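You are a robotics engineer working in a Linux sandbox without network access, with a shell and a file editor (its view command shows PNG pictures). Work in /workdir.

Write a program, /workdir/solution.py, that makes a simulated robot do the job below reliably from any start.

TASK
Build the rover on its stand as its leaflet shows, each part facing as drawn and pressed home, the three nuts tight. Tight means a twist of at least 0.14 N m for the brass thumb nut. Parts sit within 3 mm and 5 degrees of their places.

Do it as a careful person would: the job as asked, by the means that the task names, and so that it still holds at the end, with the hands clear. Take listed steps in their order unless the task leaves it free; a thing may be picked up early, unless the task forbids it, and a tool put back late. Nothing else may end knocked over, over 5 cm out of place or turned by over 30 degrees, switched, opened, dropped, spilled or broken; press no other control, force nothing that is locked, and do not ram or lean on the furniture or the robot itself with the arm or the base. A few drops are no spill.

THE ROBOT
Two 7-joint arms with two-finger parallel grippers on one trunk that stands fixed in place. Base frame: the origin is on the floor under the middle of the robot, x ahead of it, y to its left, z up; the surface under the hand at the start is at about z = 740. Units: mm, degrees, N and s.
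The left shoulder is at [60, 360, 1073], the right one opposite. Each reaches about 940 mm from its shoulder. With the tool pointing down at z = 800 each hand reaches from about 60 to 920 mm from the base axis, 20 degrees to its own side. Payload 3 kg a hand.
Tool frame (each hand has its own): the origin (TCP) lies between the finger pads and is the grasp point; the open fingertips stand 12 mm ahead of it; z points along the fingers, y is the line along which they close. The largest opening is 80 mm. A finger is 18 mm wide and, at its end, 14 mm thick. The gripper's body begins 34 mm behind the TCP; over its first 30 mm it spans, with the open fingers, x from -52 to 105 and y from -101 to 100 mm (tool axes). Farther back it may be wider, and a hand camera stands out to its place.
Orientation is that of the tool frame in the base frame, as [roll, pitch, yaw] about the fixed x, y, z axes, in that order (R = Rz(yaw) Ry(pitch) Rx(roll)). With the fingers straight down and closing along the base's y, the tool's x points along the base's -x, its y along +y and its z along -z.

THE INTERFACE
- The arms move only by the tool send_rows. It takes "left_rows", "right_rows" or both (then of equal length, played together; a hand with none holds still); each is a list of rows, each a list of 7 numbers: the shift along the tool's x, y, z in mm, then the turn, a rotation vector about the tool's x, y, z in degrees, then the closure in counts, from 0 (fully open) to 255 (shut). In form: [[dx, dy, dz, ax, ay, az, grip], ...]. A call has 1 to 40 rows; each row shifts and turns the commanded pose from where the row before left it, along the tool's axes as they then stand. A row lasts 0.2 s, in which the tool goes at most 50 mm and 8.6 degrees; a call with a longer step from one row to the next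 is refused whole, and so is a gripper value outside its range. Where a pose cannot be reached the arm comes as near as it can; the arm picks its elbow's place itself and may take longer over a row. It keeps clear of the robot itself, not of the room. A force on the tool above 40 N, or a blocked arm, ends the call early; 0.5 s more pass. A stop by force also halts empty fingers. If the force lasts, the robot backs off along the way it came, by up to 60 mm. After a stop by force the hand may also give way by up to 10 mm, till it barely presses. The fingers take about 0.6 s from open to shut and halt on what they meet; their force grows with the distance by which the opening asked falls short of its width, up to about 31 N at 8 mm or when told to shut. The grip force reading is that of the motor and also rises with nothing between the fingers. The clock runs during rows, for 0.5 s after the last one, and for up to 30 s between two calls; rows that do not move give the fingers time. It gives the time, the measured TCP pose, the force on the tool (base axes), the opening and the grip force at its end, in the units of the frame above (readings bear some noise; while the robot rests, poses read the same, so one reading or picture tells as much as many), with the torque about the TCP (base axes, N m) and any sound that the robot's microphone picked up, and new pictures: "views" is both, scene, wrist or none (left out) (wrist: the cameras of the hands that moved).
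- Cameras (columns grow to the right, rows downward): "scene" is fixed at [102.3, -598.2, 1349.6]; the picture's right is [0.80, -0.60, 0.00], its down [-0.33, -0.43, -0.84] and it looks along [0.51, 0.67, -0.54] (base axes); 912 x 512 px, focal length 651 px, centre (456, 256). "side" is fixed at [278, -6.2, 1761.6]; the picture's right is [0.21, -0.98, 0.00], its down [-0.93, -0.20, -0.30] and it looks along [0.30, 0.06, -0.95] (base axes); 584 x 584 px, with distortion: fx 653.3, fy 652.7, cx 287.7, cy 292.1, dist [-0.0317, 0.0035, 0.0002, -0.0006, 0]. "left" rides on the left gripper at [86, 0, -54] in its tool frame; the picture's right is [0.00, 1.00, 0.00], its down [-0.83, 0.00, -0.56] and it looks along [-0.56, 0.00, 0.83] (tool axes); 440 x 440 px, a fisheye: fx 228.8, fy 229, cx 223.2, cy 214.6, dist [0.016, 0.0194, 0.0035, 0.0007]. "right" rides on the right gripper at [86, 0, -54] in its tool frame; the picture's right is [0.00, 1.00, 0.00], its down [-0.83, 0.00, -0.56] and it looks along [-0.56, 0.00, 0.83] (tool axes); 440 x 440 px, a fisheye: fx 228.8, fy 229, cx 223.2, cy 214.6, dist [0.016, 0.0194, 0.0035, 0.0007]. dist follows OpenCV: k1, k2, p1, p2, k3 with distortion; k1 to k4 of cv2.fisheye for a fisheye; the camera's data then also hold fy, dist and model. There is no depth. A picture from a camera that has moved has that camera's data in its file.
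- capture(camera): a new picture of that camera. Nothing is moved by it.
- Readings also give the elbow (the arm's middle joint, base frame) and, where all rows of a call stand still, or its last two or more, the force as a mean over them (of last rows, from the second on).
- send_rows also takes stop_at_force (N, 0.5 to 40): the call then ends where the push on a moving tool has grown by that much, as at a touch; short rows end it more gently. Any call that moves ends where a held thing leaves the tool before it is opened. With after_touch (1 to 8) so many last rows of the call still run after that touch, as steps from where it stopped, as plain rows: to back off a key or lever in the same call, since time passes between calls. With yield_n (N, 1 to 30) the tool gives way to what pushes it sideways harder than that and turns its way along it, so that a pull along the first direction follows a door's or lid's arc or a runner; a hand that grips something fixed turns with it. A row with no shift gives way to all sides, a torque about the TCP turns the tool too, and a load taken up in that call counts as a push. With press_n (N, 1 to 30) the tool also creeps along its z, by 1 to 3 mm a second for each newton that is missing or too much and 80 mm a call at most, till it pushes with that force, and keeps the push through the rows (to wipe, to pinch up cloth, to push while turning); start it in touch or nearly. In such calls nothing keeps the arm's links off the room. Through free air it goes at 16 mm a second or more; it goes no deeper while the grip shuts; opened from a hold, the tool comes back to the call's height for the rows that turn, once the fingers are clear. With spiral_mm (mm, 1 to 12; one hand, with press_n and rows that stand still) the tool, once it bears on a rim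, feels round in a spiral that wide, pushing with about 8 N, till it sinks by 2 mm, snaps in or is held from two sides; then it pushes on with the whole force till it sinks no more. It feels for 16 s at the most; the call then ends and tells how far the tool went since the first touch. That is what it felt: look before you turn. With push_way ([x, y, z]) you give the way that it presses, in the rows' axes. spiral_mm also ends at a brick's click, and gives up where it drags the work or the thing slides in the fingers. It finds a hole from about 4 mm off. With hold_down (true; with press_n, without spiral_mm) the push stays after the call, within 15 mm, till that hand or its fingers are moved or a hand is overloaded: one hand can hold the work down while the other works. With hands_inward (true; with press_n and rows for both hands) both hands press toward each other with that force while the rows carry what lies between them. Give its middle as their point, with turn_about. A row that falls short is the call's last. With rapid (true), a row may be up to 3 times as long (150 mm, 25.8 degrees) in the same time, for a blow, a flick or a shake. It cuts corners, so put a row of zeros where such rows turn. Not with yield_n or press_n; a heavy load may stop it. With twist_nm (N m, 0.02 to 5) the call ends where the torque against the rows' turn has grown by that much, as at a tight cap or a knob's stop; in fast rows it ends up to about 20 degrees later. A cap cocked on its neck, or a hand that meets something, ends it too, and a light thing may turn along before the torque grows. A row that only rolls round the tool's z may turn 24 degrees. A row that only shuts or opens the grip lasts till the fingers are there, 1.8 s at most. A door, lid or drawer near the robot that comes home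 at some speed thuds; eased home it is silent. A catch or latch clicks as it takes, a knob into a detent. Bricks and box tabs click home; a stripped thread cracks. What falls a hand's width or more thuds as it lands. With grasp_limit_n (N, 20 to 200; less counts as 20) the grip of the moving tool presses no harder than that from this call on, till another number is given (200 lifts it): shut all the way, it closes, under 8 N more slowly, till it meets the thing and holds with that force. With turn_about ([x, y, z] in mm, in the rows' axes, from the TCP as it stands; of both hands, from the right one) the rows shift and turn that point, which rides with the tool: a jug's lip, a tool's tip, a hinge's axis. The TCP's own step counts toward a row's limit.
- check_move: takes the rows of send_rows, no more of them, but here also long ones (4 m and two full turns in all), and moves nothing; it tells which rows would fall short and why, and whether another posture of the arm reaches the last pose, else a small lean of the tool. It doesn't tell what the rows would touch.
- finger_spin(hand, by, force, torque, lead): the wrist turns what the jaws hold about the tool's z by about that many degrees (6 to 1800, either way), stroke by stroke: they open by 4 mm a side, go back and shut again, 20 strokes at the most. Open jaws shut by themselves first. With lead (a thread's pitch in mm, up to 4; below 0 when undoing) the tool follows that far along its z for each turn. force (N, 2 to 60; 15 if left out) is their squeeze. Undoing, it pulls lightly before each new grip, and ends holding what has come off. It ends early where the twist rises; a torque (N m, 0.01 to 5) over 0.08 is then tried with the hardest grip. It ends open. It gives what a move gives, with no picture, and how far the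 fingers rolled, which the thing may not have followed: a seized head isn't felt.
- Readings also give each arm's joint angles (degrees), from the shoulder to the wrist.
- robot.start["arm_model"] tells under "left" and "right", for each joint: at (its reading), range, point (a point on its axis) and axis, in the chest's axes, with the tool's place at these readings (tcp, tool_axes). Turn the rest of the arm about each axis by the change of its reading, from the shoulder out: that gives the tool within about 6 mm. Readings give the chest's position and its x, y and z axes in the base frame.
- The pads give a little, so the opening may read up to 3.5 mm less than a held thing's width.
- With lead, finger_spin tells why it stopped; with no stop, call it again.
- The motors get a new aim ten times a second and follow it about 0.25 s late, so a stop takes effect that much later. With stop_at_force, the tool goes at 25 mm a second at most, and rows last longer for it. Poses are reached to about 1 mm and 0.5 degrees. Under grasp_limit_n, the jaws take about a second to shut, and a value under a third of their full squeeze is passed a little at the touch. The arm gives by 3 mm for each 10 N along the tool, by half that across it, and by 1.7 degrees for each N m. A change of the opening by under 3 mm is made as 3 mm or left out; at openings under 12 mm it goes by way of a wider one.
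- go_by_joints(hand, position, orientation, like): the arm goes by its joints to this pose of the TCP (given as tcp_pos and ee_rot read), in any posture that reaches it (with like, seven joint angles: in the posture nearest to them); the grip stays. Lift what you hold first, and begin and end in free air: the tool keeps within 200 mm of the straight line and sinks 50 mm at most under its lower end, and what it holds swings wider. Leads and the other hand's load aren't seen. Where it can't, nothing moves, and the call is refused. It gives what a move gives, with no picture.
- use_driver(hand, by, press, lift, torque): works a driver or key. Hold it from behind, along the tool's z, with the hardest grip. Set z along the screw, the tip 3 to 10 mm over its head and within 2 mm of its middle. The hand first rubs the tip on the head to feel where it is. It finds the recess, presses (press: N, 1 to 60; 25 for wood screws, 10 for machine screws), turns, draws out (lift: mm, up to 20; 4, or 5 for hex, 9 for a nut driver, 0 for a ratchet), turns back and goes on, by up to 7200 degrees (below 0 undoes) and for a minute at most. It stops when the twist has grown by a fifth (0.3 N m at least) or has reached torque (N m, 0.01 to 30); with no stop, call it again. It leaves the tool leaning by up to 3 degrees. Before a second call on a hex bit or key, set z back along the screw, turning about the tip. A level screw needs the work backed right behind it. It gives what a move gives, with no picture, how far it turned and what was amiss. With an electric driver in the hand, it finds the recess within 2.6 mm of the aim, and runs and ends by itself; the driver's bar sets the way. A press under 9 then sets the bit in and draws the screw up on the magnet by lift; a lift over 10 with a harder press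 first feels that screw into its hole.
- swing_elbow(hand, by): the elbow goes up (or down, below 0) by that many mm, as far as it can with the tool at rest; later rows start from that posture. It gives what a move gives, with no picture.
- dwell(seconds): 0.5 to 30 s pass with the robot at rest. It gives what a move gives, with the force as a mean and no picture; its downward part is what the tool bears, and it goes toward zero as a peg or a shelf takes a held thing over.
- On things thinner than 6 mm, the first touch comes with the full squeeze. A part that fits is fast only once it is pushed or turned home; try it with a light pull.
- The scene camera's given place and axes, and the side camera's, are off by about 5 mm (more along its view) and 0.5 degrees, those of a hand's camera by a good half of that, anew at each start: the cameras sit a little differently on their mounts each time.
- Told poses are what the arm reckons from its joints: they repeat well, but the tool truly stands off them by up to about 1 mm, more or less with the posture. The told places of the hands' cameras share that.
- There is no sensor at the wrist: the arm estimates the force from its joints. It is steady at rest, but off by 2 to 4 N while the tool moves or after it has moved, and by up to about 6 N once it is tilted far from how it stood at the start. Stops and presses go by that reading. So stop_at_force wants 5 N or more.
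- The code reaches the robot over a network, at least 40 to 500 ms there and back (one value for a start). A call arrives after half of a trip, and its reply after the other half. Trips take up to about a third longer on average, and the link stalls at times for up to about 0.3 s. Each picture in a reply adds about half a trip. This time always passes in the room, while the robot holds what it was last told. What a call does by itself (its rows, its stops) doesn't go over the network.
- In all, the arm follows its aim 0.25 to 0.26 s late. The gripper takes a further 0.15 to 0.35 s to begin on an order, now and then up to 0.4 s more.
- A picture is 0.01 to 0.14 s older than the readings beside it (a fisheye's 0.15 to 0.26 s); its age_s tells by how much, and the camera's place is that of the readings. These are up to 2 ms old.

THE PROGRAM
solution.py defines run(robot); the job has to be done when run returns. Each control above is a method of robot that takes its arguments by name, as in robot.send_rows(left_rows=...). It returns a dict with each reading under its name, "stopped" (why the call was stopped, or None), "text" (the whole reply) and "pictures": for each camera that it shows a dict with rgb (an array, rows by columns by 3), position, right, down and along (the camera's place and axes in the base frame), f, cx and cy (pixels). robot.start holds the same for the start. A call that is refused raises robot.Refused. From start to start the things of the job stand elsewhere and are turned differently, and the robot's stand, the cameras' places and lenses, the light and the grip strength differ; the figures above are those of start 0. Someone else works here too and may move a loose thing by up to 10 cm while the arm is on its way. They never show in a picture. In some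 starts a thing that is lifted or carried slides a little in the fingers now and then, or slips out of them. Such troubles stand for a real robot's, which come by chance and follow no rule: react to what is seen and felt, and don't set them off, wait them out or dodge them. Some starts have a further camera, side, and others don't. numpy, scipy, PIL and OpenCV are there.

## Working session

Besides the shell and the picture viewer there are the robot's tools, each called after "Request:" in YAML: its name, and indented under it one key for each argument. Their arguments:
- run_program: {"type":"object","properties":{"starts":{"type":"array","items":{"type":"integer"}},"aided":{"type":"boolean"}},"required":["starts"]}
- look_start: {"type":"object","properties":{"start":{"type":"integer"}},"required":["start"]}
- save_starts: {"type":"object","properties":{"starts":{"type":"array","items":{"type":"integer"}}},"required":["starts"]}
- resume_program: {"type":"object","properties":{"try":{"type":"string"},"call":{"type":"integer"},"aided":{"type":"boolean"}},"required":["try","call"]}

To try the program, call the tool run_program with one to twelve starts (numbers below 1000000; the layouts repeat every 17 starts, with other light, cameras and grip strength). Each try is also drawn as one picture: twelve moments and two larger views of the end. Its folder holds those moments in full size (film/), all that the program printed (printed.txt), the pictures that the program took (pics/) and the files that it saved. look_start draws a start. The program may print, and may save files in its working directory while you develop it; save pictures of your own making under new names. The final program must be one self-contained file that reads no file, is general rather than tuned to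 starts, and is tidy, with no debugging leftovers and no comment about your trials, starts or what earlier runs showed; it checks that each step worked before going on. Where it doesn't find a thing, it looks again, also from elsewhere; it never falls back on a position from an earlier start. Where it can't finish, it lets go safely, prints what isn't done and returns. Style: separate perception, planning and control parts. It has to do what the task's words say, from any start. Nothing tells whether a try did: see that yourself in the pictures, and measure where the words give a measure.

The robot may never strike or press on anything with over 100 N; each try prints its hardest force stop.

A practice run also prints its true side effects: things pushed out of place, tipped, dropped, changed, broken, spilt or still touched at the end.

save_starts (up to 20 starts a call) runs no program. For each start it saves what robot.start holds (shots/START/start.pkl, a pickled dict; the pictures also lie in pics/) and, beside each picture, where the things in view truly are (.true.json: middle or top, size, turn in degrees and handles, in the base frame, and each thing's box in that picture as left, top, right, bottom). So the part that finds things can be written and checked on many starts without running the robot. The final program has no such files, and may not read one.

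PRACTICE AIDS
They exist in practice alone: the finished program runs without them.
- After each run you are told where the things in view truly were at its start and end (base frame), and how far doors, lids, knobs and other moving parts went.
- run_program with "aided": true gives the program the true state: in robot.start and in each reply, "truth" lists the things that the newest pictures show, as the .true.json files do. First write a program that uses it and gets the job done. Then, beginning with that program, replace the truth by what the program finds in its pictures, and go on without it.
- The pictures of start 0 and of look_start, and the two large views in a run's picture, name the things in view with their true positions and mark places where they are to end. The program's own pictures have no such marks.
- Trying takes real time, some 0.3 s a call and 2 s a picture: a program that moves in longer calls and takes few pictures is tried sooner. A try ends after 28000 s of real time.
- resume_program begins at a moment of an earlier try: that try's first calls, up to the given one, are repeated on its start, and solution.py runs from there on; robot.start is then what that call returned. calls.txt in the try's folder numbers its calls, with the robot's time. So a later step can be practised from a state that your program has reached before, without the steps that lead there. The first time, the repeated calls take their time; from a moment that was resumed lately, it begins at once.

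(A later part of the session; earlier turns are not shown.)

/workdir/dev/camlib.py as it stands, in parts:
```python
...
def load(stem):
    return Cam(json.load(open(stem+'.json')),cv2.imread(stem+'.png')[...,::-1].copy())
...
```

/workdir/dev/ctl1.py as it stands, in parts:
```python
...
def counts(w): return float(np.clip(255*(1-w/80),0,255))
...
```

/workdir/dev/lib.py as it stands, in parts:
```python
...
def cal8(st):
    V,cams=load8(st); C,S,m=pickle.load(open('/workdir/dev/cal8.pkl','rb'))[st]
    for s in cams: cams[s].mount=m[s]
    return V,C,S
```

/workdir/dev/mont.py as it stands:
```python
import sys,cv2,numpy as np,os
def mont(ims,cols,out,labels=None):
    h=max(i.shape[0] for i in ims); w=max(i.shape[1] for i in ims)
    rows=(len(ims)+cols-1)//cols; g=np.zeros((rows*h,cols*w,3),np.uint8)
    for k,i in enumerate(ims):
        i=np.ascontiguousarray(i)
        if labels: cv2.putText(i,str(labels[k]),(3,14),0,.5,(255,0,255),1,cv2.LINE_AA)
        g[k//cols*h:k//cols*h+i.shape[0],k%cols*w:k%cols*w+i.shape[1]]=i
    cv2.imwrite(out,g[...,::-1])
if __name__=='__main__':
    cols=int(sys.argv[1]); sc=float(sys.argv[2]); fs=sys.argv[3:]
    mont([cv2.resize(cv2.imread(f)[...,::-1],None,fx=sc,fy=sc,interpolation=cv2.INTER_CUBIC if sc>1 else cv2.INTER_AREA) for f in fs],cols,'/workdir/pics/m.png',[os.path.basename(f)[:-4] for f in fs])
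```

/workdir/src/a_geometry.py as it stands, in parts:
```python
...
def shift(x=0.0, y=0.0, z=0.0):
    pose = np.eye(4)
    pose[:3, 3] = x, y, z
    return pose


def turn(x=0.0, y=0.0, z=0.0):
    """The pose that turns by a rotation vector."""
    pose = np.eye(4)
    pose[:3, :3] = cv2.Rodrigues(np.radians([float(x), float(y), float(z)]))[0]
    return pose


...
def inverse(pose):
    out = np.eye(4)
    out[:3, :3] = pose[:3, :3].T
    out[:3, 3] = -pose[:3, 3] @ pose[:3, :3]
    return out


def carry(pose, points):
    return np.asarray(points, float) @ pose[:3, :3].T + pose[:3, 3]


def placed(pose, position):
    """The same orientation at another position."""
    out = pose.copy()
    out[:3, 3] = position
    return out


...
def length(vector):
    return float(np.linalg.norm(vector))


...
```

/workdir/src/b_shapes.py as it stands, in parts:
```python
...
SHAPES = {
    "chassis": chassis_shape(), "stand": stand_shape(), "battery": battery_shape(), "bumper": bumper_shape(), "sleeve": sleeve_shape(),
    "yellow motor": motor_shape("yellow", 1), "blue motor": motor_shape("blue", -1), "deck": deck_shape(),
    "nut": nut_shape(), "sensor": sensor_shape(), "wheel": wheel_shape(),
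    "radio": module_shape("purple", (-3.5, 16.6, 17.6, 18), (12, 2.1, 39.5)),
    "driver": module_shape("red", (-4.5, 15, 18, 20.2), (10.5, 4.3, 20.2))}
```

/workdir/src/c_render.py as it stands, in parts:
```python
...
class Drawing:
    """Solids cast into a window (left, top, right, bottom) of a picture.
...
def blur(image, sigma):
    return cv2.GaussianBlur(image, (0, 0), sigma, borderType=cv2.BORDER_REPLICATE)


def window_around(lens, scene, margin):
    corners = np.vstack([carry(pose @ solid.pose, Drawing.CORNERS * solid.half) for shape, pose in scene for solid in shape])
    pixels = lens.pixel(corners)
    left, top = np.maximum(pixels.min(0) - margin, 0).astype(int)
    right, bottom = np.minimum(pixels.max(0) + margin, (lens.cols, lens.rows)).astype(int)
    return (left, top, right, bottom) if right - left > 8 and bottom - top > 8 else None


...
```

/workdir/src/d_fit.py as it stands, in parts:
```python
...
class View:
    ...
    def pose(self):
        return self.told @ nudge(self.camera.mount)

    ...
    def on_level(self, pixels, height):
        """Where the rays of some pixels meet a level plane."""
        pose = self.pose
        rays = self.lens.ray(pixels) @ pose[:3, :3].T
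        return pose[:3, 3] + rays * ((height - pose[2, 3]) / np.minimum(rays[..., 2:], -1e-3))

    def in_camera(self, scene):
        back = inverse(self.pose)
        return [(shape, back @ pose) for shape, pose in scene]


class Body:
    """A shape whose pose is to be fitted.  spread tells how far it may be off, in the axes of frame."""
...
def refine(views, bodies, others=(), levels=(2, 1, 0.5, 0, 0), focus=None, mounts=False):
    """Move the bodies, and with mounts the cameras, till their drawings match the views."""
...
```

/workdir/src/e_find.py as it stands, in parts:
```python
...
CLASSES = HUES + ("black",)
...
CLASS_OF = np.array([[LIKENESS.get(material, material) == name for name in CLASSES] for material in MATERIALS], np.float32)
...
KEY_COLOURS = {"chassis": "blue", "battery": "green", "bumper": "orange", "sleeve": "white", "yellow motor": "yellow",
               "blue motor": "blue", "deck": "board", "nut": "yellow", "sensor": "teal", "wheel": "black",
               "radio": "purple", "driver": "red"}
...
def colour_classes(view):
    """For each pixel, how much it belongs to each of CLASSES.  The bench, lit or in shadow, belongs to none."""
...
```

View /workdir/pics/m.png

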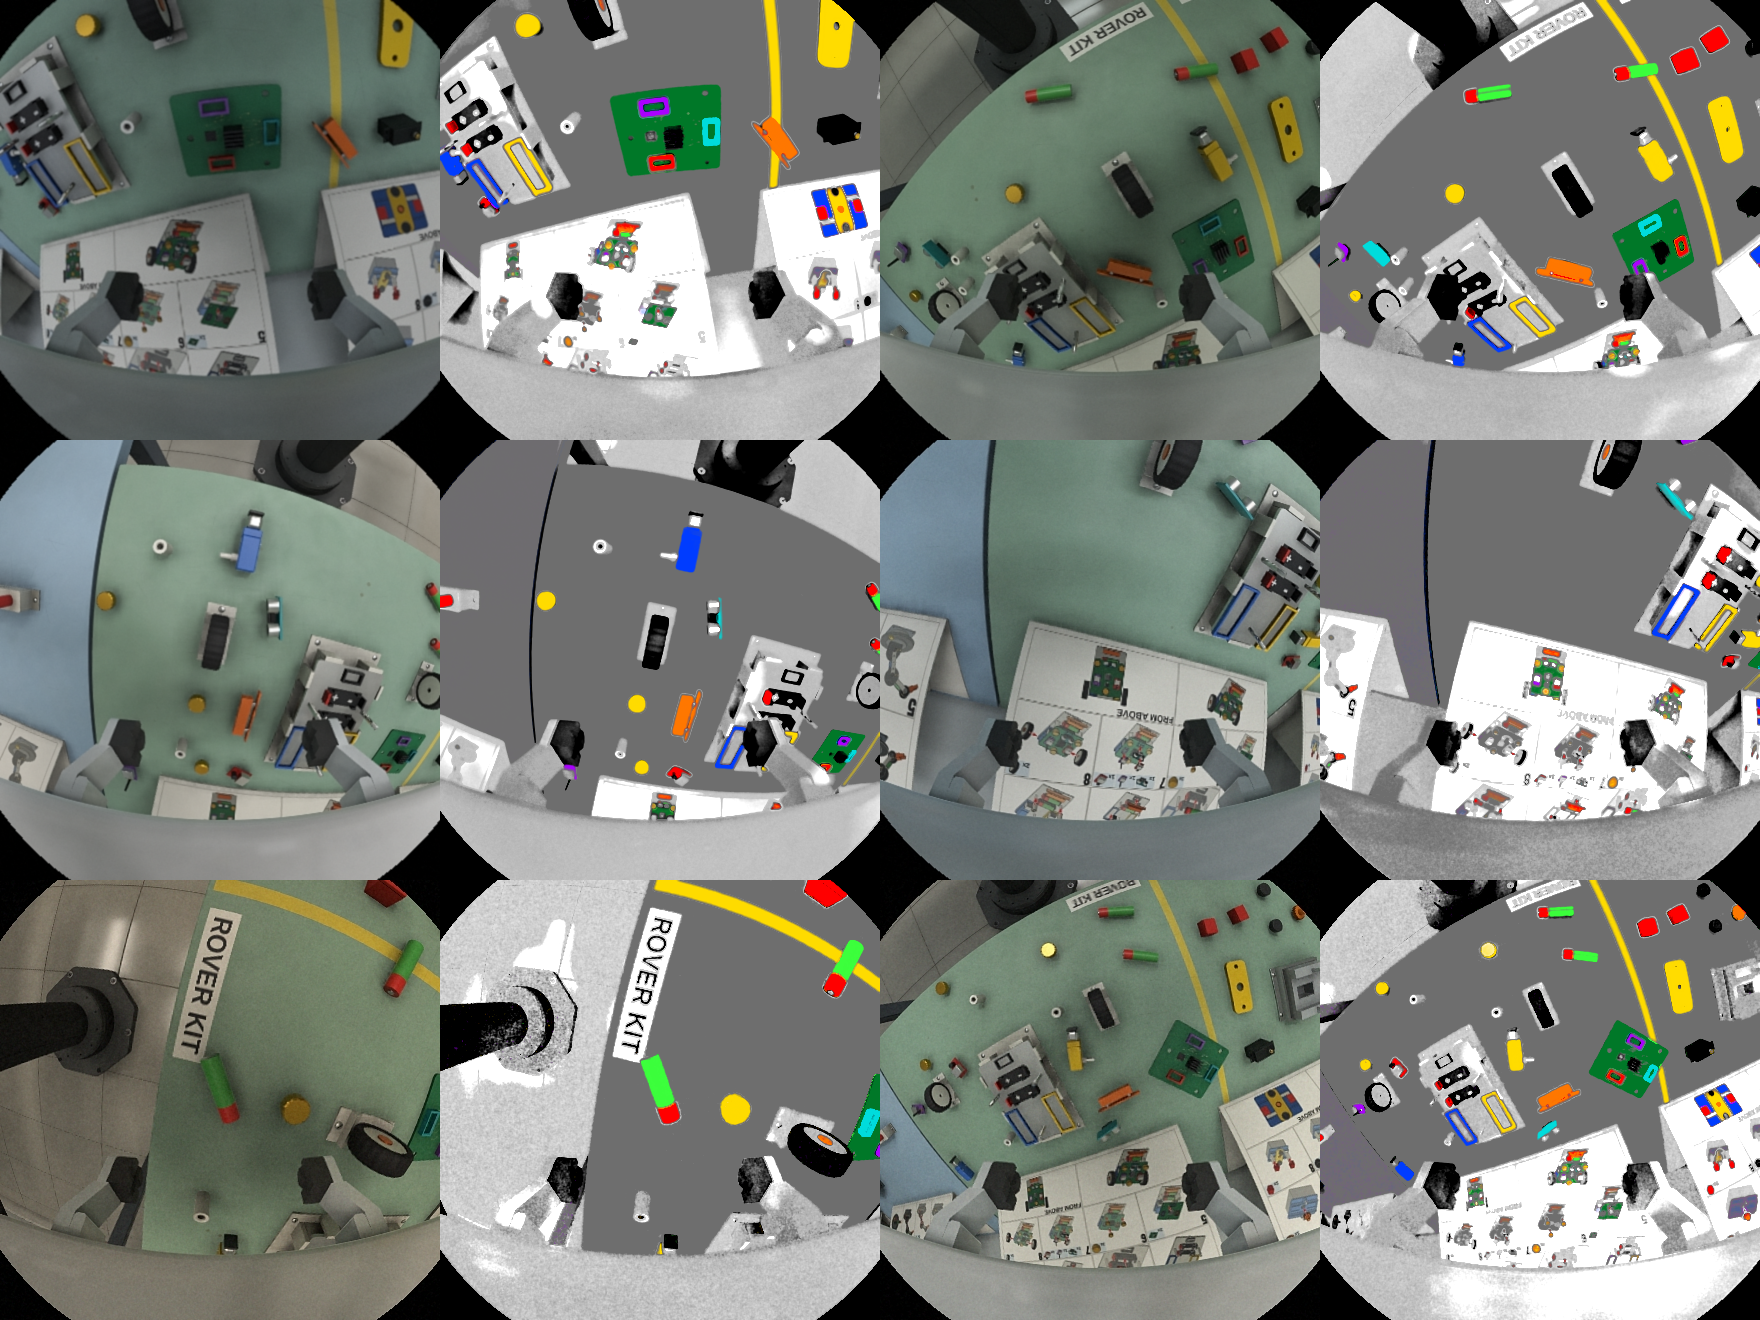

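```bash
cd /workdir; python3 - <<'E'
s=open('src/e_find.py').read()
s+='''

class Sight:
    """What a view shows clear of the hand, in colour classes."""

    def __init__(self, view):
        self.view, lens = view, view.lens
        self.classes = (255 * colour_classes(view)).astype(np.uint8)
        fingers = Drawing(lens, view.in_camera([view.fingers]), (0, 0, lens.cols, lens.rows), 1).face > 0
        self.clear = (view.usable > 0) & (cv2.dilate(fingers.astype(np.uint8), np.ones((11, 11), np.uint8)) == 0)

    def sample(self, layer, points):
        """A layer of the picture at a grid of points in space, and where it counts."""
        pixels = self.view.pixel(points).astype(np.float32)
        return [cv2.remap(image.astype(np.float32), pixels, None, cv2.INTER_LINEAR) for image in (layer, self.clear)]

    def worth(self, shape, pose):
        """How good a look this is at a thing."""
        middles = carry(pose, [solid.pose[:3, 3] + sign * solid.pose[:3, :3] @ solid.half for solid in shape for sign in (-1, 1)])
        cols, rows = np.clip(self.view.pixel(middles), 0, (self.view.lens.cols - 1, self.view.lens.rows - 1)).astype(int).T
        way = self.view.pose[:3, 3] - pose[:3, 3]
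        return max(0.0, 2 * self.clear[rows, cols].mean() - 1) ** 2 * max(way[2], 0) / length(way) ** 2

    def match(self, shape, pose, slack=0.0):
        """How well a thing's colours match, from 0 to 1, at its best place within slack of a pose; and that place."""
        view = self.view
        scene = view.in_camera([(shape, pose)])
        play = round(slack * view.lens.focal[0] / length(scene[0][1][:3, 3]))
        window = window_around(view.lens, scene, 4)
        if window is None:
            return 0.0, pose
        left, top, right, bottom = window
        drawing = Drawing(view.lens, scene, window, 1)
        clear = self.clear[top:bottom, left:right]
        drawn = blur(CLASS_OF[drawing.material[drawing.face]], 0.7) * clear[..., None]
        around = cv2.dilate((drawing.face > 0).astype(np.float32), np.ones((7, 7), np.uint8)) * clear
        rows = np.clip(np.arange(top - play, bottom + play), 0, view.lens.rows - 1)
        cols = np.clip(np.arange(left - play, right + play), 0, view.lens.cols - 1)
        seen = self.classes[np.ix_(rows, cols)] * np.float32(1 / 255)
        used = np.flatnonzero(drawn.any((0, 1)))
        common = sum(cv2.matchTemplate(seen[..., c].copy(), drawn[..., c].copy(), cv2.TM_CCORR) for c in used)
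        present = cv2.matchTemplate((seen[..., used] ** 2).sum(2), around, cv2.TM_CCORR)
        score = 2 * common / (present + (drawn * drawn).sum() + 1)
        row, col = np.unravel_index(score.argmax(), score.shape)
        pixel = view.pixel(pose[:3, 3])
        return float(score.max()), placed(pose, view.on_level(pixel + (col - play, row - play), pose[2, 3]))


def grid(middle, reach, height, step):
    """Points on a level square; the first index counts along x."""
    along = np.arange(-reach, reach + step, step, dtype=float)
    x, y = np.meshgrid(middle[0] + along, middle[1] + along, indexing="ij")
    return np.dstack([x, y, np.full(x.shape, float(height))])


def colour_spots(sights, name, points, size):
    """The places, strongest first, where the sights agree on a patch of a colour."""
    total, weight = 0.0, 0.05
    for sight in sights:
        values, clear = sight.sample(sight.classes[..., CLASSES.index(name)], points)
        total, weight = total + values * clear / 255, weight + clear
    sigma = size / (points[1, 0, 0] - points[0, 0, 0])
    strength = blur(total / weight, sigma) - blur(total / weight, 2 * sigma)
    peaks = (strength == cv2.dilate(strength, np.ones((2 * int(2 * sigma) + 1,) * 2, np.uint8))) & (strength > 0.02)
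    return points[peaks][np.argsort(-strength[peaks])]


class Find:
    def __init__(self, kind, pose, score):
        self.kind, self.pose, self.score = kind, pose, score


def best_sights(sights, shape, pose, count):
    ranked = sorted(((sight.worth(shape, pose), n) for n, sight in enumerate(sights)), reverse=True)
    return [sights[n] for worth, n in ranked[:count] if worth > 0.35 * ranked[0][0] > 0]


def search(sights, kind, rests, middle, reach, tries, allowed=lambda point: True):
    """Where a thing of a kind may lie, in one of its resting poses, within reach of a point; the best first."""
    shape, key = SHAPES[kind], CLASSES.index(KEY_COLOURS[kind])
    keyed = [solid for solid in shape if CLASS_OF[solid.material, key] == 1]
    anchor = np.average([solid.pose[:3, 3] for solid in keyed], 0, [solid.half.prod() for solid in keyed])
    size = min(0.4 * np.sort(max(keyed, key=lambda solid: solid.half.prod()).half)[1:].mean() + 2, 14)
    points = grid(middle, reach, np.mean([carry(rest, anchor)[2] for rest in rests]), 2.5)
    finds = []
    for spot in [spot for spot in colour_spots(sights, CLASSES[key], points, size) if allowed(spot)][:tries]:
        trials = []
        for rest in rests:
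            round_ = kind in ROUND and abs(rest[2, ROUND[kind]]) > 0.99
            poses = [shift(*spot[:2]) @ turn(z=yaw) @ shift(*-carry(rest, anchor)[:2]) @ rest
                     for yaw in range(0, 1 if round_ else 360, 20)]
            for sight in best_sights(sights, shape, poses[0], 1):
                trials += [sight.match(shape, pose, size + 3) for pose in poses]
        trials.sort(key=lambda trial: -trial[0])
        rivals = [settled(sights, kind, pose) for score, pose in trials[:3] if score > max(0.4, trials[0][0] - 0.06)]
        finds += sorted(rivals, key=lambda find: -find.score)[:1]
    return sorted(finds, key=lambda find: -find.score)


def settled(sights, kind, pose, others=()):
    """A thing that rests on something level, fitted to the best sights of it."""
    shape = SHAPES[kind]
    sights = best_sights(sights, shape, pose, 4)
    if not sights:
        return Find(kind, pose, 0.0)
    body = Body(shape, pose, (8, 8, 0, 0, 0, 15), shift(*pose[:3, 3]))
    refine([sight.view for sight in sights[:3]], [body], others, (2, 1, 1, 0.5, 0))
    return Find(kind, body.pose, np.mean([sight.match(shape, body.pose, 1.0)[0] for sight in sights]))
'''
open('src/e_find.py','w').write(s)
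s=open('src/b_shapes.py').read()
s+='''ROUND = {"battery": 1, "wheel": 1, "sleeve": 2, "nut": 2}
'''
open('src/b_shapes.py','w').write(s)
E
cat > dev/t_find.py <<'E'
exec(open('/workdir/dev/lib.py').read())
N={'battery':2,'bumper':1,'sleeve':3,'yellow motor':1,'blue motor':1,'deck':1,'nut':3,'sensor':1,'wheel':2,'radio':1,'driver':1}
for st in [int(a) for a in sys.argv[1:]]:
    V,C,S=cal8(st); T=pickle.load(open(f'/workdir/dev/true8_{st}.pkl','rb')); t=time.time()
    SS=[Sight(v) for v in V if not v.label.startswith('close') and v.label!='cal3']
    print(st,'sights',round(time.time()-t,1))
    for s in SS[:1]+[s for s in SS if s.view.label=='over'][1:]:
        t=time.time(); f=search([s],'chassis',[shift(0,0,770)],(700,0),400,6); print(' chassis',[(round(a.score,2),six(inverse(C)@a.pose)[[0,1,5]].round(0).tolist()) for a in f],round(time.time()-t,1))
    def allowed(p):
        q=carry(inverse(C),p); return not(abs(q[0])<95 and abs(q[1])<55) and -260<q[0]<260 and not(q[0]>175 and abs(q[1])<160)
    for k,n in N.items():
        t=time.time(); f=search(SS,k,[shift(0,0,771 if k=='wheel' else 740)],C[:3,3],380,n+4,allowed); o=[]
        for a in f:
            m=[six(inverse(p)@a.pose) for kk,p in T if kk==k and length(p[:3,3]-a.pose[:3,3])<20]
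            o.append(f'{a.score:.2f}'+(f'*({length(m[0][:3]):.1f},{m[0][5]*(ROUND.get(k)!=2):.0f})' if m else f'@{carry(inverse(C),a.pose[:3,3])[:2].round()}'))
        print(' ',k,*o,f'[{time.time()-t:.1f}s]')
E
python3 dev/t_find.py 2 4 9
```

```text
2 sights 0.7
 chassis [(np.float64(0.78), [-7.0, -1.0, 1.0]), (np.float64(0.62), [228.0, 336.0, -159.0]), (np.float64(0.61), [15.0, -1.0, -0.0]), (np.float64(0.59), [301.0, 396.0, -138.0]), (np.float64(0.58), [-22.0, -21.0, -40.0]), (np.float64(0.47), [172.0, 376.0, 118.0])] 1.7
 chassis [(np.float64(0.66), [-32.0, -1.0, 0.0]), (np.float64(0.63), [192.0, 6.0, 119.0]), (np.float64(0.59), [31.0, -0.0, 0.0]), (np.float64(0.54), [-14.0, -29.0, -39.0])] 1.2
  battery 0.68*(0.3,0) [0.1s]
  bumper 0.90@[ 88. 315.] [0.3s]
  sleeve 0.69@[ 171. -125.] 0.63@[ -83. -115.] 0.58@[ 100. -100.] 0.54@[-230.  340.] 0.38@[-232.  189.] 0.36@[-232.  335.] [0.3s]
  yellow motor 0.71*(0.1,0) 0.71*(0.1,0) 0.56@[-110.   92.] 0.46@[-168.   24.] 0.34@[-169. -209.] [1.1s]
  blue motor 0.93*(0.3,-0) 0.37@[176. 382.] [0.5s]
  deck 0.54@[ 54. 213.] 0.40@[ 81. 212.] [1.6s]
  nut 0.97*(0.3,-0) 0.77@[ -3. 378.] 0.73*(0.3,-0) 0.67@[-152.  186.] 0.55@[-61. 383.] 0.44@[-179.  184.] [0.3s]
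  sensor 0.86*(0.6,0) 0.32@[ 53. 227.] [0.4s]
  wheel 0.58@[ 70. 376.] 0.40*(11.5,144) 0.36*(14.1,-126) 0.24@[ 63. 196.] [1.2s]
  radio 0.87*(0.3,0) 0.73*(7.1,-179) 0.37@[ 29. 186.] [0.7s]
  driver 0.85*(0.2,-0) 0.33@[103. 175.] 0.32@[-133.  377.] 0.17@[-211.  265.] [0.7s]
4 sights 0.6
 chassis [(np.float64(0.64), [231.0, 341.0, -159.0]), (np.float64(0.64), [288.0, 361.0, -159.0]), (np.float64(0.6), [228.0, 523.0, -59.0]), (np.float64(0.58), [31.0, -1.0, -0.0]), (np.float64(0.49), [221.0, 372.0, -180.0])] 1.7
 chassis [(np.float64(0.86), [-1.0, -0.0, -0.0]), (np.float64(0.67), [218.0, 14.0, 159.0]), (np.float64(0.65), [32.0, 0.0, 0.0]), (0.0, [199.0, 466.0, -100.0])] 1.3
  battery 0.68*(0.5,-0) 0.47*(0.3,-0) [0.3s]
  bumper 0.90@[ 15. 110.] [0.6s]
  sleeve 0.71@[ 165. -122.] 0.52@[-232.  191.] 0.51@[172. 301.] 0.43@[166. 381.] [0.2s]
  yellow motor 0.95*(0.3,-0) 0.95*(0.3,-0) 0.49@[ -15. -131.] 0.48@[-159.   51.] 0.24@[-114. -268.] [1.2s]
  blue motor 0.69*(0.3,-0) 0.52@[177. 383.] [0.4s]
  deck 0.68@[ 88. 226.] 0.61*(19.7,-17) 0.57@[ 51. 239.] [2.7s]
  nut 0.98*(0.8,0) 0.85@[-37. 267.] 0.79@[ -1. 376.] 0.79@[-53. 266.] 0.55@[-61. 383.] 0.48*(0.1,0) [0.3s]
  sensor 0.59*(0.6,-0) 0.48@[ 32. 221.] [0.3s]
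  wheel 0.89*(0.6,180) 0.70@[ 77. 380.] 0.41*(12.1,-40) 0.37@[ 73. 218.] 0.28@[ 202. -385.] 0.22@[-271. -273.] [1.4s]
  radio 0.34@[ 74. 187.] 0.18*(7.4,-180) [0.3s]
  driver 0.61*(0.1,-0) 0.40@[ 79. 257.] [0.3s]
9 sights 0.6
 chassis [(np.float64(0.65), [212.0, -38.0, 160.0]), (np.float64(0.65), [-33.0, 1.0, -0.0]), (np.float64(0.61), [225.0, 334.0, -162.0]), (np.float64(0.56), [31.0, 1.0, -0.0]), (np.float64(0.51), [-278.0, 83.0, 61.0])] 1.7
 chassis [(np.float64(0.65), [-32.0, -2.0, 0.0]), (np.float64(0.6), [-286.0, 67.0, 61.0]), (np.float64(0.58), [31.0, -2.0, 0.0])] 1.1
  battery 0.68*(0.1,0) 0.67*(0.3,0) [0.3s]
  bumper 0.96@[ -1. 175.] [0.3s]
  sleeve 0.72@[166.  83.] 0.36@[-230.  341.] 0.27@[-213.  120.] [0.2s]
  yellow motor 0.79@[ -3. 379.] 0.44@[-169.  -16.] 0.40@[-46.  74.] 0.38@[-166. -186.] [1.4s]
  blue motor 0.38@[174. 380.] [0.3s]
  deck 0.62@[ 21. 285.] 0.56@[ 61. 272.] 0.54@[ 61. 302.] [1.9s]
  nut 0.96*(0.6,0) 0.78*(0.4,0) 0.76@[ -3. 379.] 0.73*(1.1,0) 0.63@[ 44. 175.] 0.54@[-61. 386.] [0.3s]
  sensor 0.84*(1.3,-0) 0.31@[ 89. 281.] [0.3s]
  wheel 0.62*(3.7,9) 0.58@[ 70. 378.] 0.43*(10.5,163) 0.32@[-270.  127.] 0.19@[195. 312.] [1.1s]
  radio 0.41@[ 31. 323.] [0.3s]
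  driver 0.34@[ 32. 252.] 0.31@[-133.  377.] [0.4s]
```

```bash
cd /workdir; cat > dev/t_dbg.py <<'E'
exec(open('/workdir/dev/lib.py').read())
PAL=np.array([(255,220,0),(255,120,0),(255,0,0),(170,0,255),(0,60,255),(0,220,220),(0,120,40),(60,255,60),(255,255,255),(0,0,0)],float)
ims=[]
for st in (4,9):
    V,C,S=cal8(st); T=pickle.load(open(f'/workdir/dev/true8_{st}.pkl','rb'))
    SS=[Sight(v) for v in V if not v.label.startswith('close') and v.label!='cal3']
    for k,p in T[:-1]:
        print(k,[(s.view.side[0]+s.view.label,round(1e3*s.worth(SHAPES[k],p),1),round(s.match(SHAPES[k],p,1)[0],2)) for s in best_sights(SS,SHAPES[k],p,5)])
    for h in(750,):
        G=grid(C[:3,3],380,h,1); tot=0;w=.05
        for s in SS:
            c=s.classes/255; val,cl=s.sample((c@PAL+(1-c.sum(2,keepdims=True))*110),G); tot=tot+val*cl[...,None]; w=w+cl[...,None]
        ims.append((tot/w).clip(0,255).astype(np.uint8)[::-1,::-1])
mont(ims,2,'/workdir/pics/m.png')
E
python3 dev/t_dbg.py | sed 's/np.float64//g'
```

```text
deck [('lsurvey0', (3.8), 0.95), ('lover', (2.6), 0.91), ('rover', (2.0), 0.92)]
sleeve [('rcal0', (4.4), 0.0), ('rsurvey1', (3.5), 0.77), ('lcal0', (3.4), 0.78), ('lcal1', (3.4), 0.77), ('rcal2', (3.3), 0.7)]
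sleeve [('lcal2', (4.3), 0.0), ('rcal1', (3.3), 0.79), ('lsurvey0', (3.2), 0.83), ('lcal1', (3.1), 0.82), ('lcal0', (3.1), 0.82)]
sleeve [('rcal0', (4.2), 0.85), ('rcal2', (3.8), 0.81), ('rsurvey1', (3.6), 0.82), ('lcal1', (3.4), 0.77), ('rcal1', (3.3), 0.77)]
yellow motor [('lsurvey0', (3.8), 0.97), ('lsurvey1', (3.2), 0.94), ('lover', (2.8), 0.94), ('rover', (1.9), 0.92), ('rcal1', (1.8), 0.0)]
wheel [('lsurvey1', (4.2), 0.98), ('lcal1', (3.0), 0.87), ('lover', (3.0), 0.87), ('rcal1', (2.8), 0.0), ('rcal0', (2.7), 0.81)]
battery [('lsurvey1', (3.1), 0.95), ('lsurvey0', (2.9), 0.0), ('lover', (2.5), 0.92), ('rover', (1.7), 0.85), ('lcal1', (1.5), 0.0)]
blue motor [('rcal2', (3.9), 0.0), ('rsurvey0', (3.8), 0.94), ('rcal1', (2.8), 0.92), ('lcal1', (2.6), 0.91), ('rcal0', (2.5), 0.94)]
wheel [('rsurvey1', (4.2), 0.89), ('rsurvey0', (3.6), 0.9), ('lcal1', (2.8), 0.76), ('rover', (2.4), 0.86), ('lcal0', (2.2), 0.86)]
battery [('lsurvey1', (3.6), 0.94), ('lcal0', (2.9), 0.0), ('lover', (2.2), 0.93), ('lcal1', (2.1), 0.0), ('rover', (2.1), 0.87)]
nut [('rcal2', (4.6), 0.99), ('rcal0', (4.0), 0.98), ('rcal1', (3.6), 0.98), ('lcal1', (3.6), 0.97), ('rsurvey0', (3.5), 0.96)]
nut [('rsurvey1', (3.6), 0.98), ('rsurvey0', (2.8), 0.0), ('lcal1', (1.8), 0.0), ('lcal0', (1.5), 0.95), ('lcal2', (1.3), 0.41)]
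nut [('lcal0', (4.5), 0.0), ('rcal0', (3.9), 0.94), ('lcal1', (3.4), 0.98), ('lsurvey1', (3.3), 0.97), ('rcal1', (3.2), 0.97)]
driver [('rsurvey0', (3.6), 0.89), ('rcal2', (2.4), 0.0), ('rcal0', (1.7), 0.79), ('rover', (1.6), 0.74), ('lcal2', (1.4), 0.8)]
radio [('rsurvey1', (3.8), 0.86), ('rsurvey0', (2.2), 0.0), ('rover', (1.9), 0.0), ('lcal1', (1.9), 0.0), ('rcal1', (1.8), 0.74)]
sensor [('rsurvey1', (3.8), 0.77), ('rcal0', (3.7), 0.0), ('rcal2', (2.8), 0.72), ('lcal1', (2.8), 0.87), ('lcal0', (2.7), 0.93)]
chassis [('rcal1', (5.5), 0.86), ('lcal1', (5.4), 0.89), ('rcal0', (5.1), 0.9), ('rcal2', (5.1), 0.88), ('lcal2', (5.0), 0.89)]
deck [('lsurvey0', (3.6), 0.93), ('lover', (1.8), 0.91)]
sleeve [('rsurvey0', (3.7), 0.0), ('rsurvey1', (3.6), 0.84), ('rover', (2.6), 0.8), ('lcal1', (1.8), 0.0), ('lcal0', (1.6), 0.0)]
sleeve [('lsurvey0', (3.7), 0.81), ('lsurvey1', (2.8), 0.71), ('lover', (1.9), 0.66), ('rcal1', (1.4), 0.0)]
sleeve [('rcal0', (4.1), 0.0), ('rsurvey1', (3.6), 0.77), ('rcal1', (2.8), 0.4), ('rover', (2.8), 0.83), ('rcal2', (2.7), 0.36)]
yellow motor [('lcal2', (4.2), 0.0), ('lsurvey0', (3.7), 0.94), ('lcal1', (3.1), 0.93), ('lcal0', (2.9), 0.92), ('rcal1', (2.7), 0.91)]
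wheel [('lsurvey0', (4.6), 0.92), ('lsurvey1', (4.3), 0.9), ('lover', (2.8), 0.86), ('rcal1', (2.7), 0.56), ('rcal0', (2.2), 0.83)]
battery [('lsurvey1', (3.6), 0.96), ('lsurvey0', (3.4), 0.0), ('lover', (2.3), 0.93), ('rcal1', (1.6), 0.0), ('rcal0', (1.4), 0.0)]
blue motor [('lcal0', (3.4), 0.0), ('lsurvey1', (3.4), 0.91), ('lover', (2.7), 0.92), ('lcal1', (2.3), 0.84), ('lcal2', (2.1), 0.98)]
wheel [('rsurvey0', (4.5), 0.92), ('rsurvey1', (4.2), 0.98), ('rover', (3.0), 0.88), ('lcal1', (2.8), 0.0), ('lcal0', (2.3), 0.86)]
battery [('lsurvey1', (3.6), 0.95), ('lsurvey0', (2.9), 0.0), ('lover', (2.4), 0.94), ('lcal1', (1.7), 0.77), ('rcal1', (1.7), 0.0)]
nut [('lcal0', (4.8), 0.96), ('lcal2', (4.6), 0.25), ('lcal1', (4.0), 0.97), ('rcal1', (3.7), 0.96), ('lsurvey0', (3.5), 0.97)]
nut [('rsurvey1', (3.9), 0.99), ('rsurvey0', (3.4), 0.0), ('rover', (2.8), 0.98), ('rcal1', (2.5), 0.96), ('lcal1', (2.2), 0.0)]
nut [('rcal1', (3.3), 0.97), ('lcal1', (3.1), 0.97), ('rsurvey1', (2.7), 0.96), ('lover', (2.7), 0.97), ('rcal2', (2.7), 0.96)]
driver [('lcal2', (3.5), 0.0), ('lsurvey0', (3.2), 0.86), ('lcal1', (2.5), 0.84), ('rcal1', (2.3), 0.79), ('lcal0', (2.2), 0.83)]
radio [('rcal0', (4.7), 0.0), ('rsurvey1', (3.7), 0.87), ('rcal2', (3.4), 0.87), ('rcal1', (3.3), 0.79), ('lcal0', (3.1), 0.82)]
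sensor [('rcal0', (5.1), 0.85), ('rcal2', (4.5), 0.88), ('rcal1', (4.1), 0.79), ('lcal1', (3.8), 0.83), ('lcal0', (3.5), 0.81)]
chassis [('lcal1', (5.6), 0.88), ('rcal1', (5.4), 0.86), ('lcal2', (5.3), 0.9), ('rcal2', (4.9), 0.89), ('lcal0', (4.7), 0.9)]
```

View /workdir/pics/m.png

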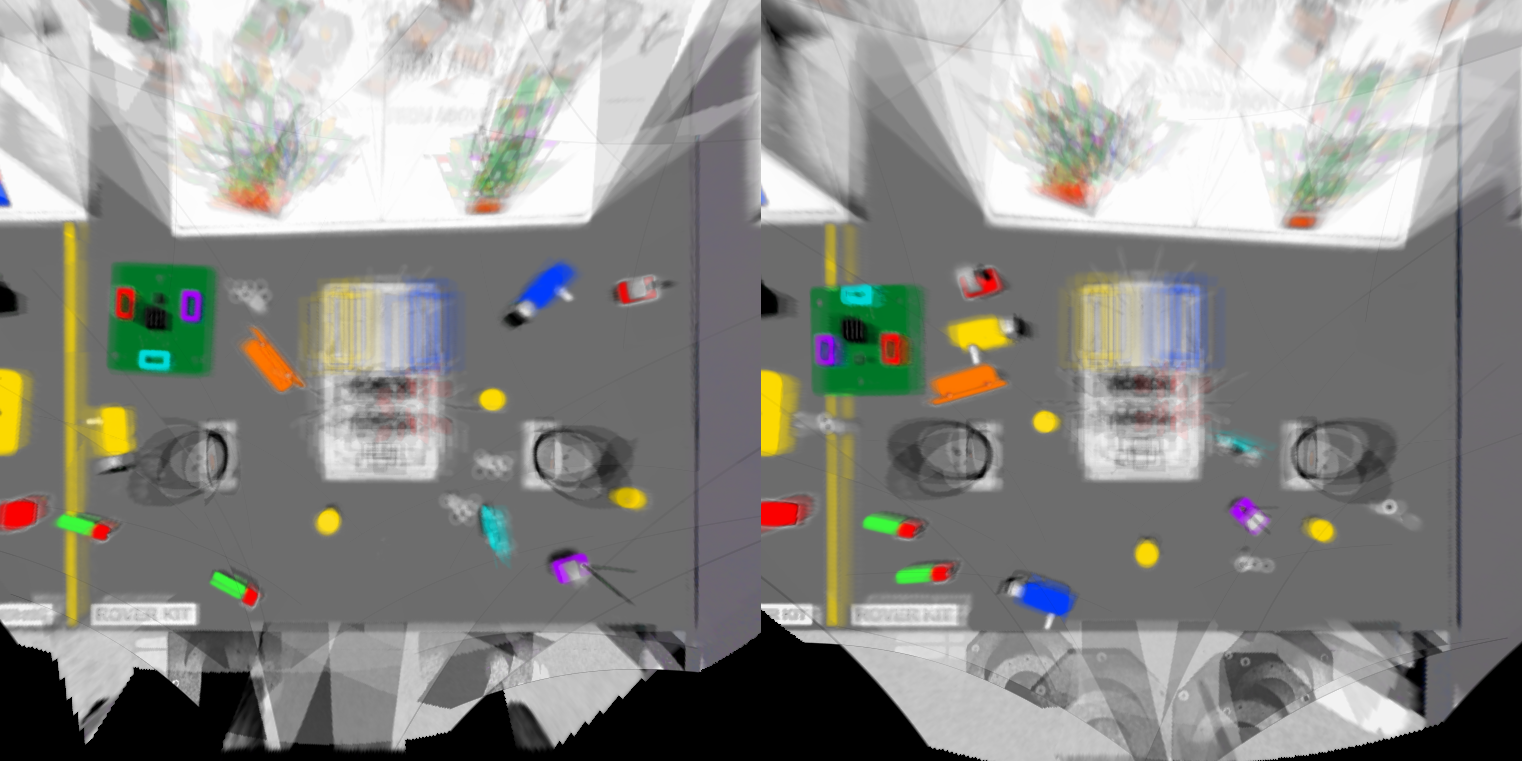

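```bash
cd /workdir; python3 - <<'E'
s=open('src/e_find.py').read()
s=s.replace('''np.ones((11, 11), np.uint8)) == 0)
''','''np.ones((11, 11), np.uint8)) == 0)
        self.clear[[0, -1]] = self.clear[:, [0, -1]] = False
''')
a=s.index('        used = np.flatnonzero'); b=s.index('        row, col = np.unravel_index')
s=s[:a]+'''        extent = (drawn * drawn).sum((0, 1))
        score = np.zeros((2 * play + 1,) * 2)
        for c in np.flatnonzero(extent > 2):
            common = cv2.matchTemplate(seen[..., c].copy(), drawn[..., c].copy(), cv2.TM_CCORR)
            present = cv2.matchTemplate(seen[..., c] ** 2, around, cv2.TM_CCORR)
            score += 2 * common / (present + extent[c]) * extent[c] ** 0.7 / (extent[extent > 2] ** 0.7).sum()
'''+s[b:]
a=s.index('def search('); b=s.index('def settled(')
s=s[:a]+'''def search(sights, kind, rests, middle, reach, count, allowed=lambda point: True):
    """Where things of a kind may lie, in one of some resting poses, within reach of a point; the best first."""
    shape, key = SHAPES[kind], CLASSES.index(KEY_COLOURS[kind])
    keyed = [carry(solid.pose, Drawing.CORNERS * solid.half) for solid in shape if CLASS_OF[solid.material, key] == 1]
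    anchor = np.average(np.mean(keyed, 1), 0, np.ptp(keyed, axis=1).prod(1))
    size = 0.3 * math.sqrt(np.sort(np.ptp(np.vstack(keyed), axis=0))[1:].prod())
    points = grid(middle, reach, np.mean([carry(rest, anchor)[2] for rest in rests]), max(2.5, size / 4))
    guesses = []
    spots = [spot for spot in colour_spots(sights, CLASSES[key], points, size) if allowed(spot)]
    for spot in spots[:count * (12 if kind == "sleeve" else 3) + 3]:
        trials = []
        for rest in rests:
            round_ = kind in ROUND and abs(rest[2, ROUND[kind]]) > 0.99
            poses = [shift(*spot[:2]) @ turn(z=yaw) @ shift(*-carry(rest, anchor)[:2]) @ rest
                     for yaw in range(0, 1 if round_ else 360, 15)]
            looks = best_sights(sights, shape, poses[0], 2)
            matches = [[sight.match(shape, pose, 0.6 * size + 3) for sight in looks] for pose in poses]
            trials += [(np.mean([score for score, _ in match]), match[0][1]) for match in matches if match]
        trials.sort(key=lambda trial: -trial[0])
        if trials and trials[0][0] > 0.4:
            guesses.append([trial for trial in trials[:3] if trial[0] > trials[0][0] - 0.06])
    guesses.sort(key=lambda trials: -trials[0][0])
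    finds = []
    for trials in guesses[:count + 2]:
        find = max((settled(sights, kind, pose) for _, pose in trials), key=lambda find: find.score)
        if allowed(find.pose[:3, 3]) and all(length(find.pose[:3, 3] - other.pose[:3, 3]) > 10 for other in finds):
            finds.append(find)
    return sorted(finds, key=lambda find: -find.score)


'''+s[b:]
open('src/e_find.py','w').write(s)
s=open('dev/t_find.py').read()
s=s.replace("(700,0),400,6)","(700,0),400,1)").replace("380,n+4,allowed","380,n,allowed").replace("(round(a.score,2)","(round(float(a.score),2)")
open('dev/t_find.py','w').write(s)
E
python3 dev/t_find.py 2 4 9 12
```

```text
2 sights 0.7
 chassis [(0.55, [31.0, -1.0, -0.0]), (0.52, [-21.0, -20.0, -44.0]), (0.43, [226.0, 331.0, -164.0])] 1.6
 chassis [(0.63, [-14.0, -1.0, 0.0]), (0.62, [4.0, -7.0, 11.0]), (0.47, [-13.0, -29.0, -44.0])] 1.7
  battery 0.94*(0.2,0) 0.89*(0.3,0) [0.4s]
  bumper 0.88@[ 88. 315.] [0.5s]
  sleeve 0.81*(0.0,0) 0.76*(0.2,-0) 0.73*(0.2,-0) 0.68@[158. 194.] 0.67@[ 180. -211.] [0.5s]
  yellow motor 0.88*(0.1,0) 0.65@[-63. 383.] 0.61@[-15. 389.] [1.6s]
  blue motor 0.91*(0.3,0) 0.42@[197. 392.] [1.0s]
  deck 0.89*(0.3,-0) [1.2s]
  nut 0.98*(0.3,-0) 0.97*(0.2,-0) 0.96*(0.3,-0) 0.85@[-179.  184.] 0.84@[-152.  187.] [0.4s]
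  sensor 0.83*(0.5,0) [0.5s]
  wheel 0.86*(0.9,2) 0.80*(2.4,173) 0.64@[ 82. 378.] 0.35@[ 41. 198.] [2.5s]
  radio 0.62*(7.2,-180) [0.9s]
  driver 0.84*(0.2,-0) [0.8s]
4 sights 0.7
 chassis [(0.64, [9.0, -1.0, 0.0]), (0.46, [234.0, 350.0, -151.0]), (0.45, [263.0, 373.0, -151.0])] 2.0
 chassis [(0.72, [-8.0, 0.0, -0.0]), (0.61, [32.0, 0.0, 0.0])] 1.3
  battery 0.94*(0.6,-0) 0.94*(0.7,0) [0.4s]
  bumper 0.93@[ 15. 111.] [0.9s]
  sleeve 0.81*(0.2,-0) 0.80*(0.3,0) 0.75*(0.5,-0) 0.51@[ -46. -154.] [0.4s]
  yellow motor 0.88*(0.6,-0) 0.65@[-61. 384.] 0.62@[ -3. 377.] [1.6s]
  blue motor 0.91*(0.5,-0) 0.52@[195. 393.] [0.7s]
  deck 0.88*(0.6,0) [1.0s]
  nut 0.98*(0.8,0) 0.97*(0.8,-0) 0.85@[-37. 267.] 0.84@[-62. 265.] 0.79*(0.2,0) [0.4s]
  sensor 0.80*(0.7,0) [0.6s]
  wheel 0.87*(0.5,-0) 0.63@[ 79. 380.] 0.57*(9.5,153) [2.0s]
  radio 0.56*(5.7,176) [0.5s]
  driver 0.82*(0.4,-0) [0.9s]
9 sights 0.7
 chassis [(0.59, [-33.0, 1.0, -0.0]), (0.58, [15.0, 1.0, -0.0]), (0.47, [-276.0, 82.0, 60.0])] 1.9
 chassis [(0.63, [-14.0, -2.0, 0.0]), (0.61, [5.0, -9.0, 11.0]), (0.44, [-282.0, 67.0, 61.0])] 1.6
  battery 0.93*(0.2,0) 0.93*(0.2,0) [0.7s]
  bumper 0.97@[ -1. 175.] [0.5s]
  sleeve 0.73*(0.6,0) 0.70*(0.7,-0) 0.67@[164.  83.] 0.67@[170. 149.] [0.4s]
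  yellow motor 0.90*(0.6,0) 0.66@[-63. 383.] 0.61@[ -3. 380.] [1.6s]
  blue motor 0.88*(0.7,0) 0.43@[195. 394.] [0.8s]
  deck 0.87*(0.1,0) [1.3s]
  nut 0.97*(1.1,0) 0.97*(0.6,0) 0.84@[ 44. 175.] 0.83@[ 49. 148.] 0.76@[ -3. 379.] [0.4s]
  sensor 0.83*(1.4,-0) 0.48@[ 89. 282.] [0.7s]
  wheel 0.89*(1.3,-0) 0.82*(3.5,1) 0.66@[ 80. 380.] [2.5s]
  radio 0.83*(1.1,-1) [0.4s]
  driver 0.82*(0.7,0) [0.9s]
12 sights 0.7
 chassis [(0.6, [16.0, -0.0, -0.0]), (0.44, [229.0, 334.0, -164.0]), (0.43, [225.0, 527.0, -41.0])] 1.7
 chassis [(0.61, [-32.0, -0.0, 0.0]), (0.57, [7.0, -8.0, 12.0])] 1.3
  battery 0.95*(0.1,-0) 0.91*(0.3,0) [0.4s]
  bumper 0.88@[-171. -113.] [0.8s]
  sleeve 0.84*(0.5,-0) 0.77*(0.5,0) 0.72*(0.2,0) 0.66@[167. 127.] 0.60@[  13. -121.] [0.5s]
  yellow motor 0.89*(0.5,1) 0.64@[-61. 385.] 0.62@[-12. 390.] [1.7s]
  blue motor 0.89*(0.6,-0) 0.56@[210. 399.] [0.6s]
  deck 0.89*(0.4,-0) [1.2s]
  nut 0.96*(0.3,0) 0.96*(0.2,-0) 0.96*(0.1,0) 0.87@[-152.  -25.] 0.86@[-151.  -53.] [0.4s]
  sensor 0.82*(0.5,0) 0.36@[ 14. 192.] [0.7s]
  wheel 0.90*(0.7,0) 0.67*(8.7,-16) 0.53@[ 78. 382.] [1.9s]
  radio 0.86*(0.2,-0) [0.4s]
  driver 0.82*(0.5,0) [0.9s]
```

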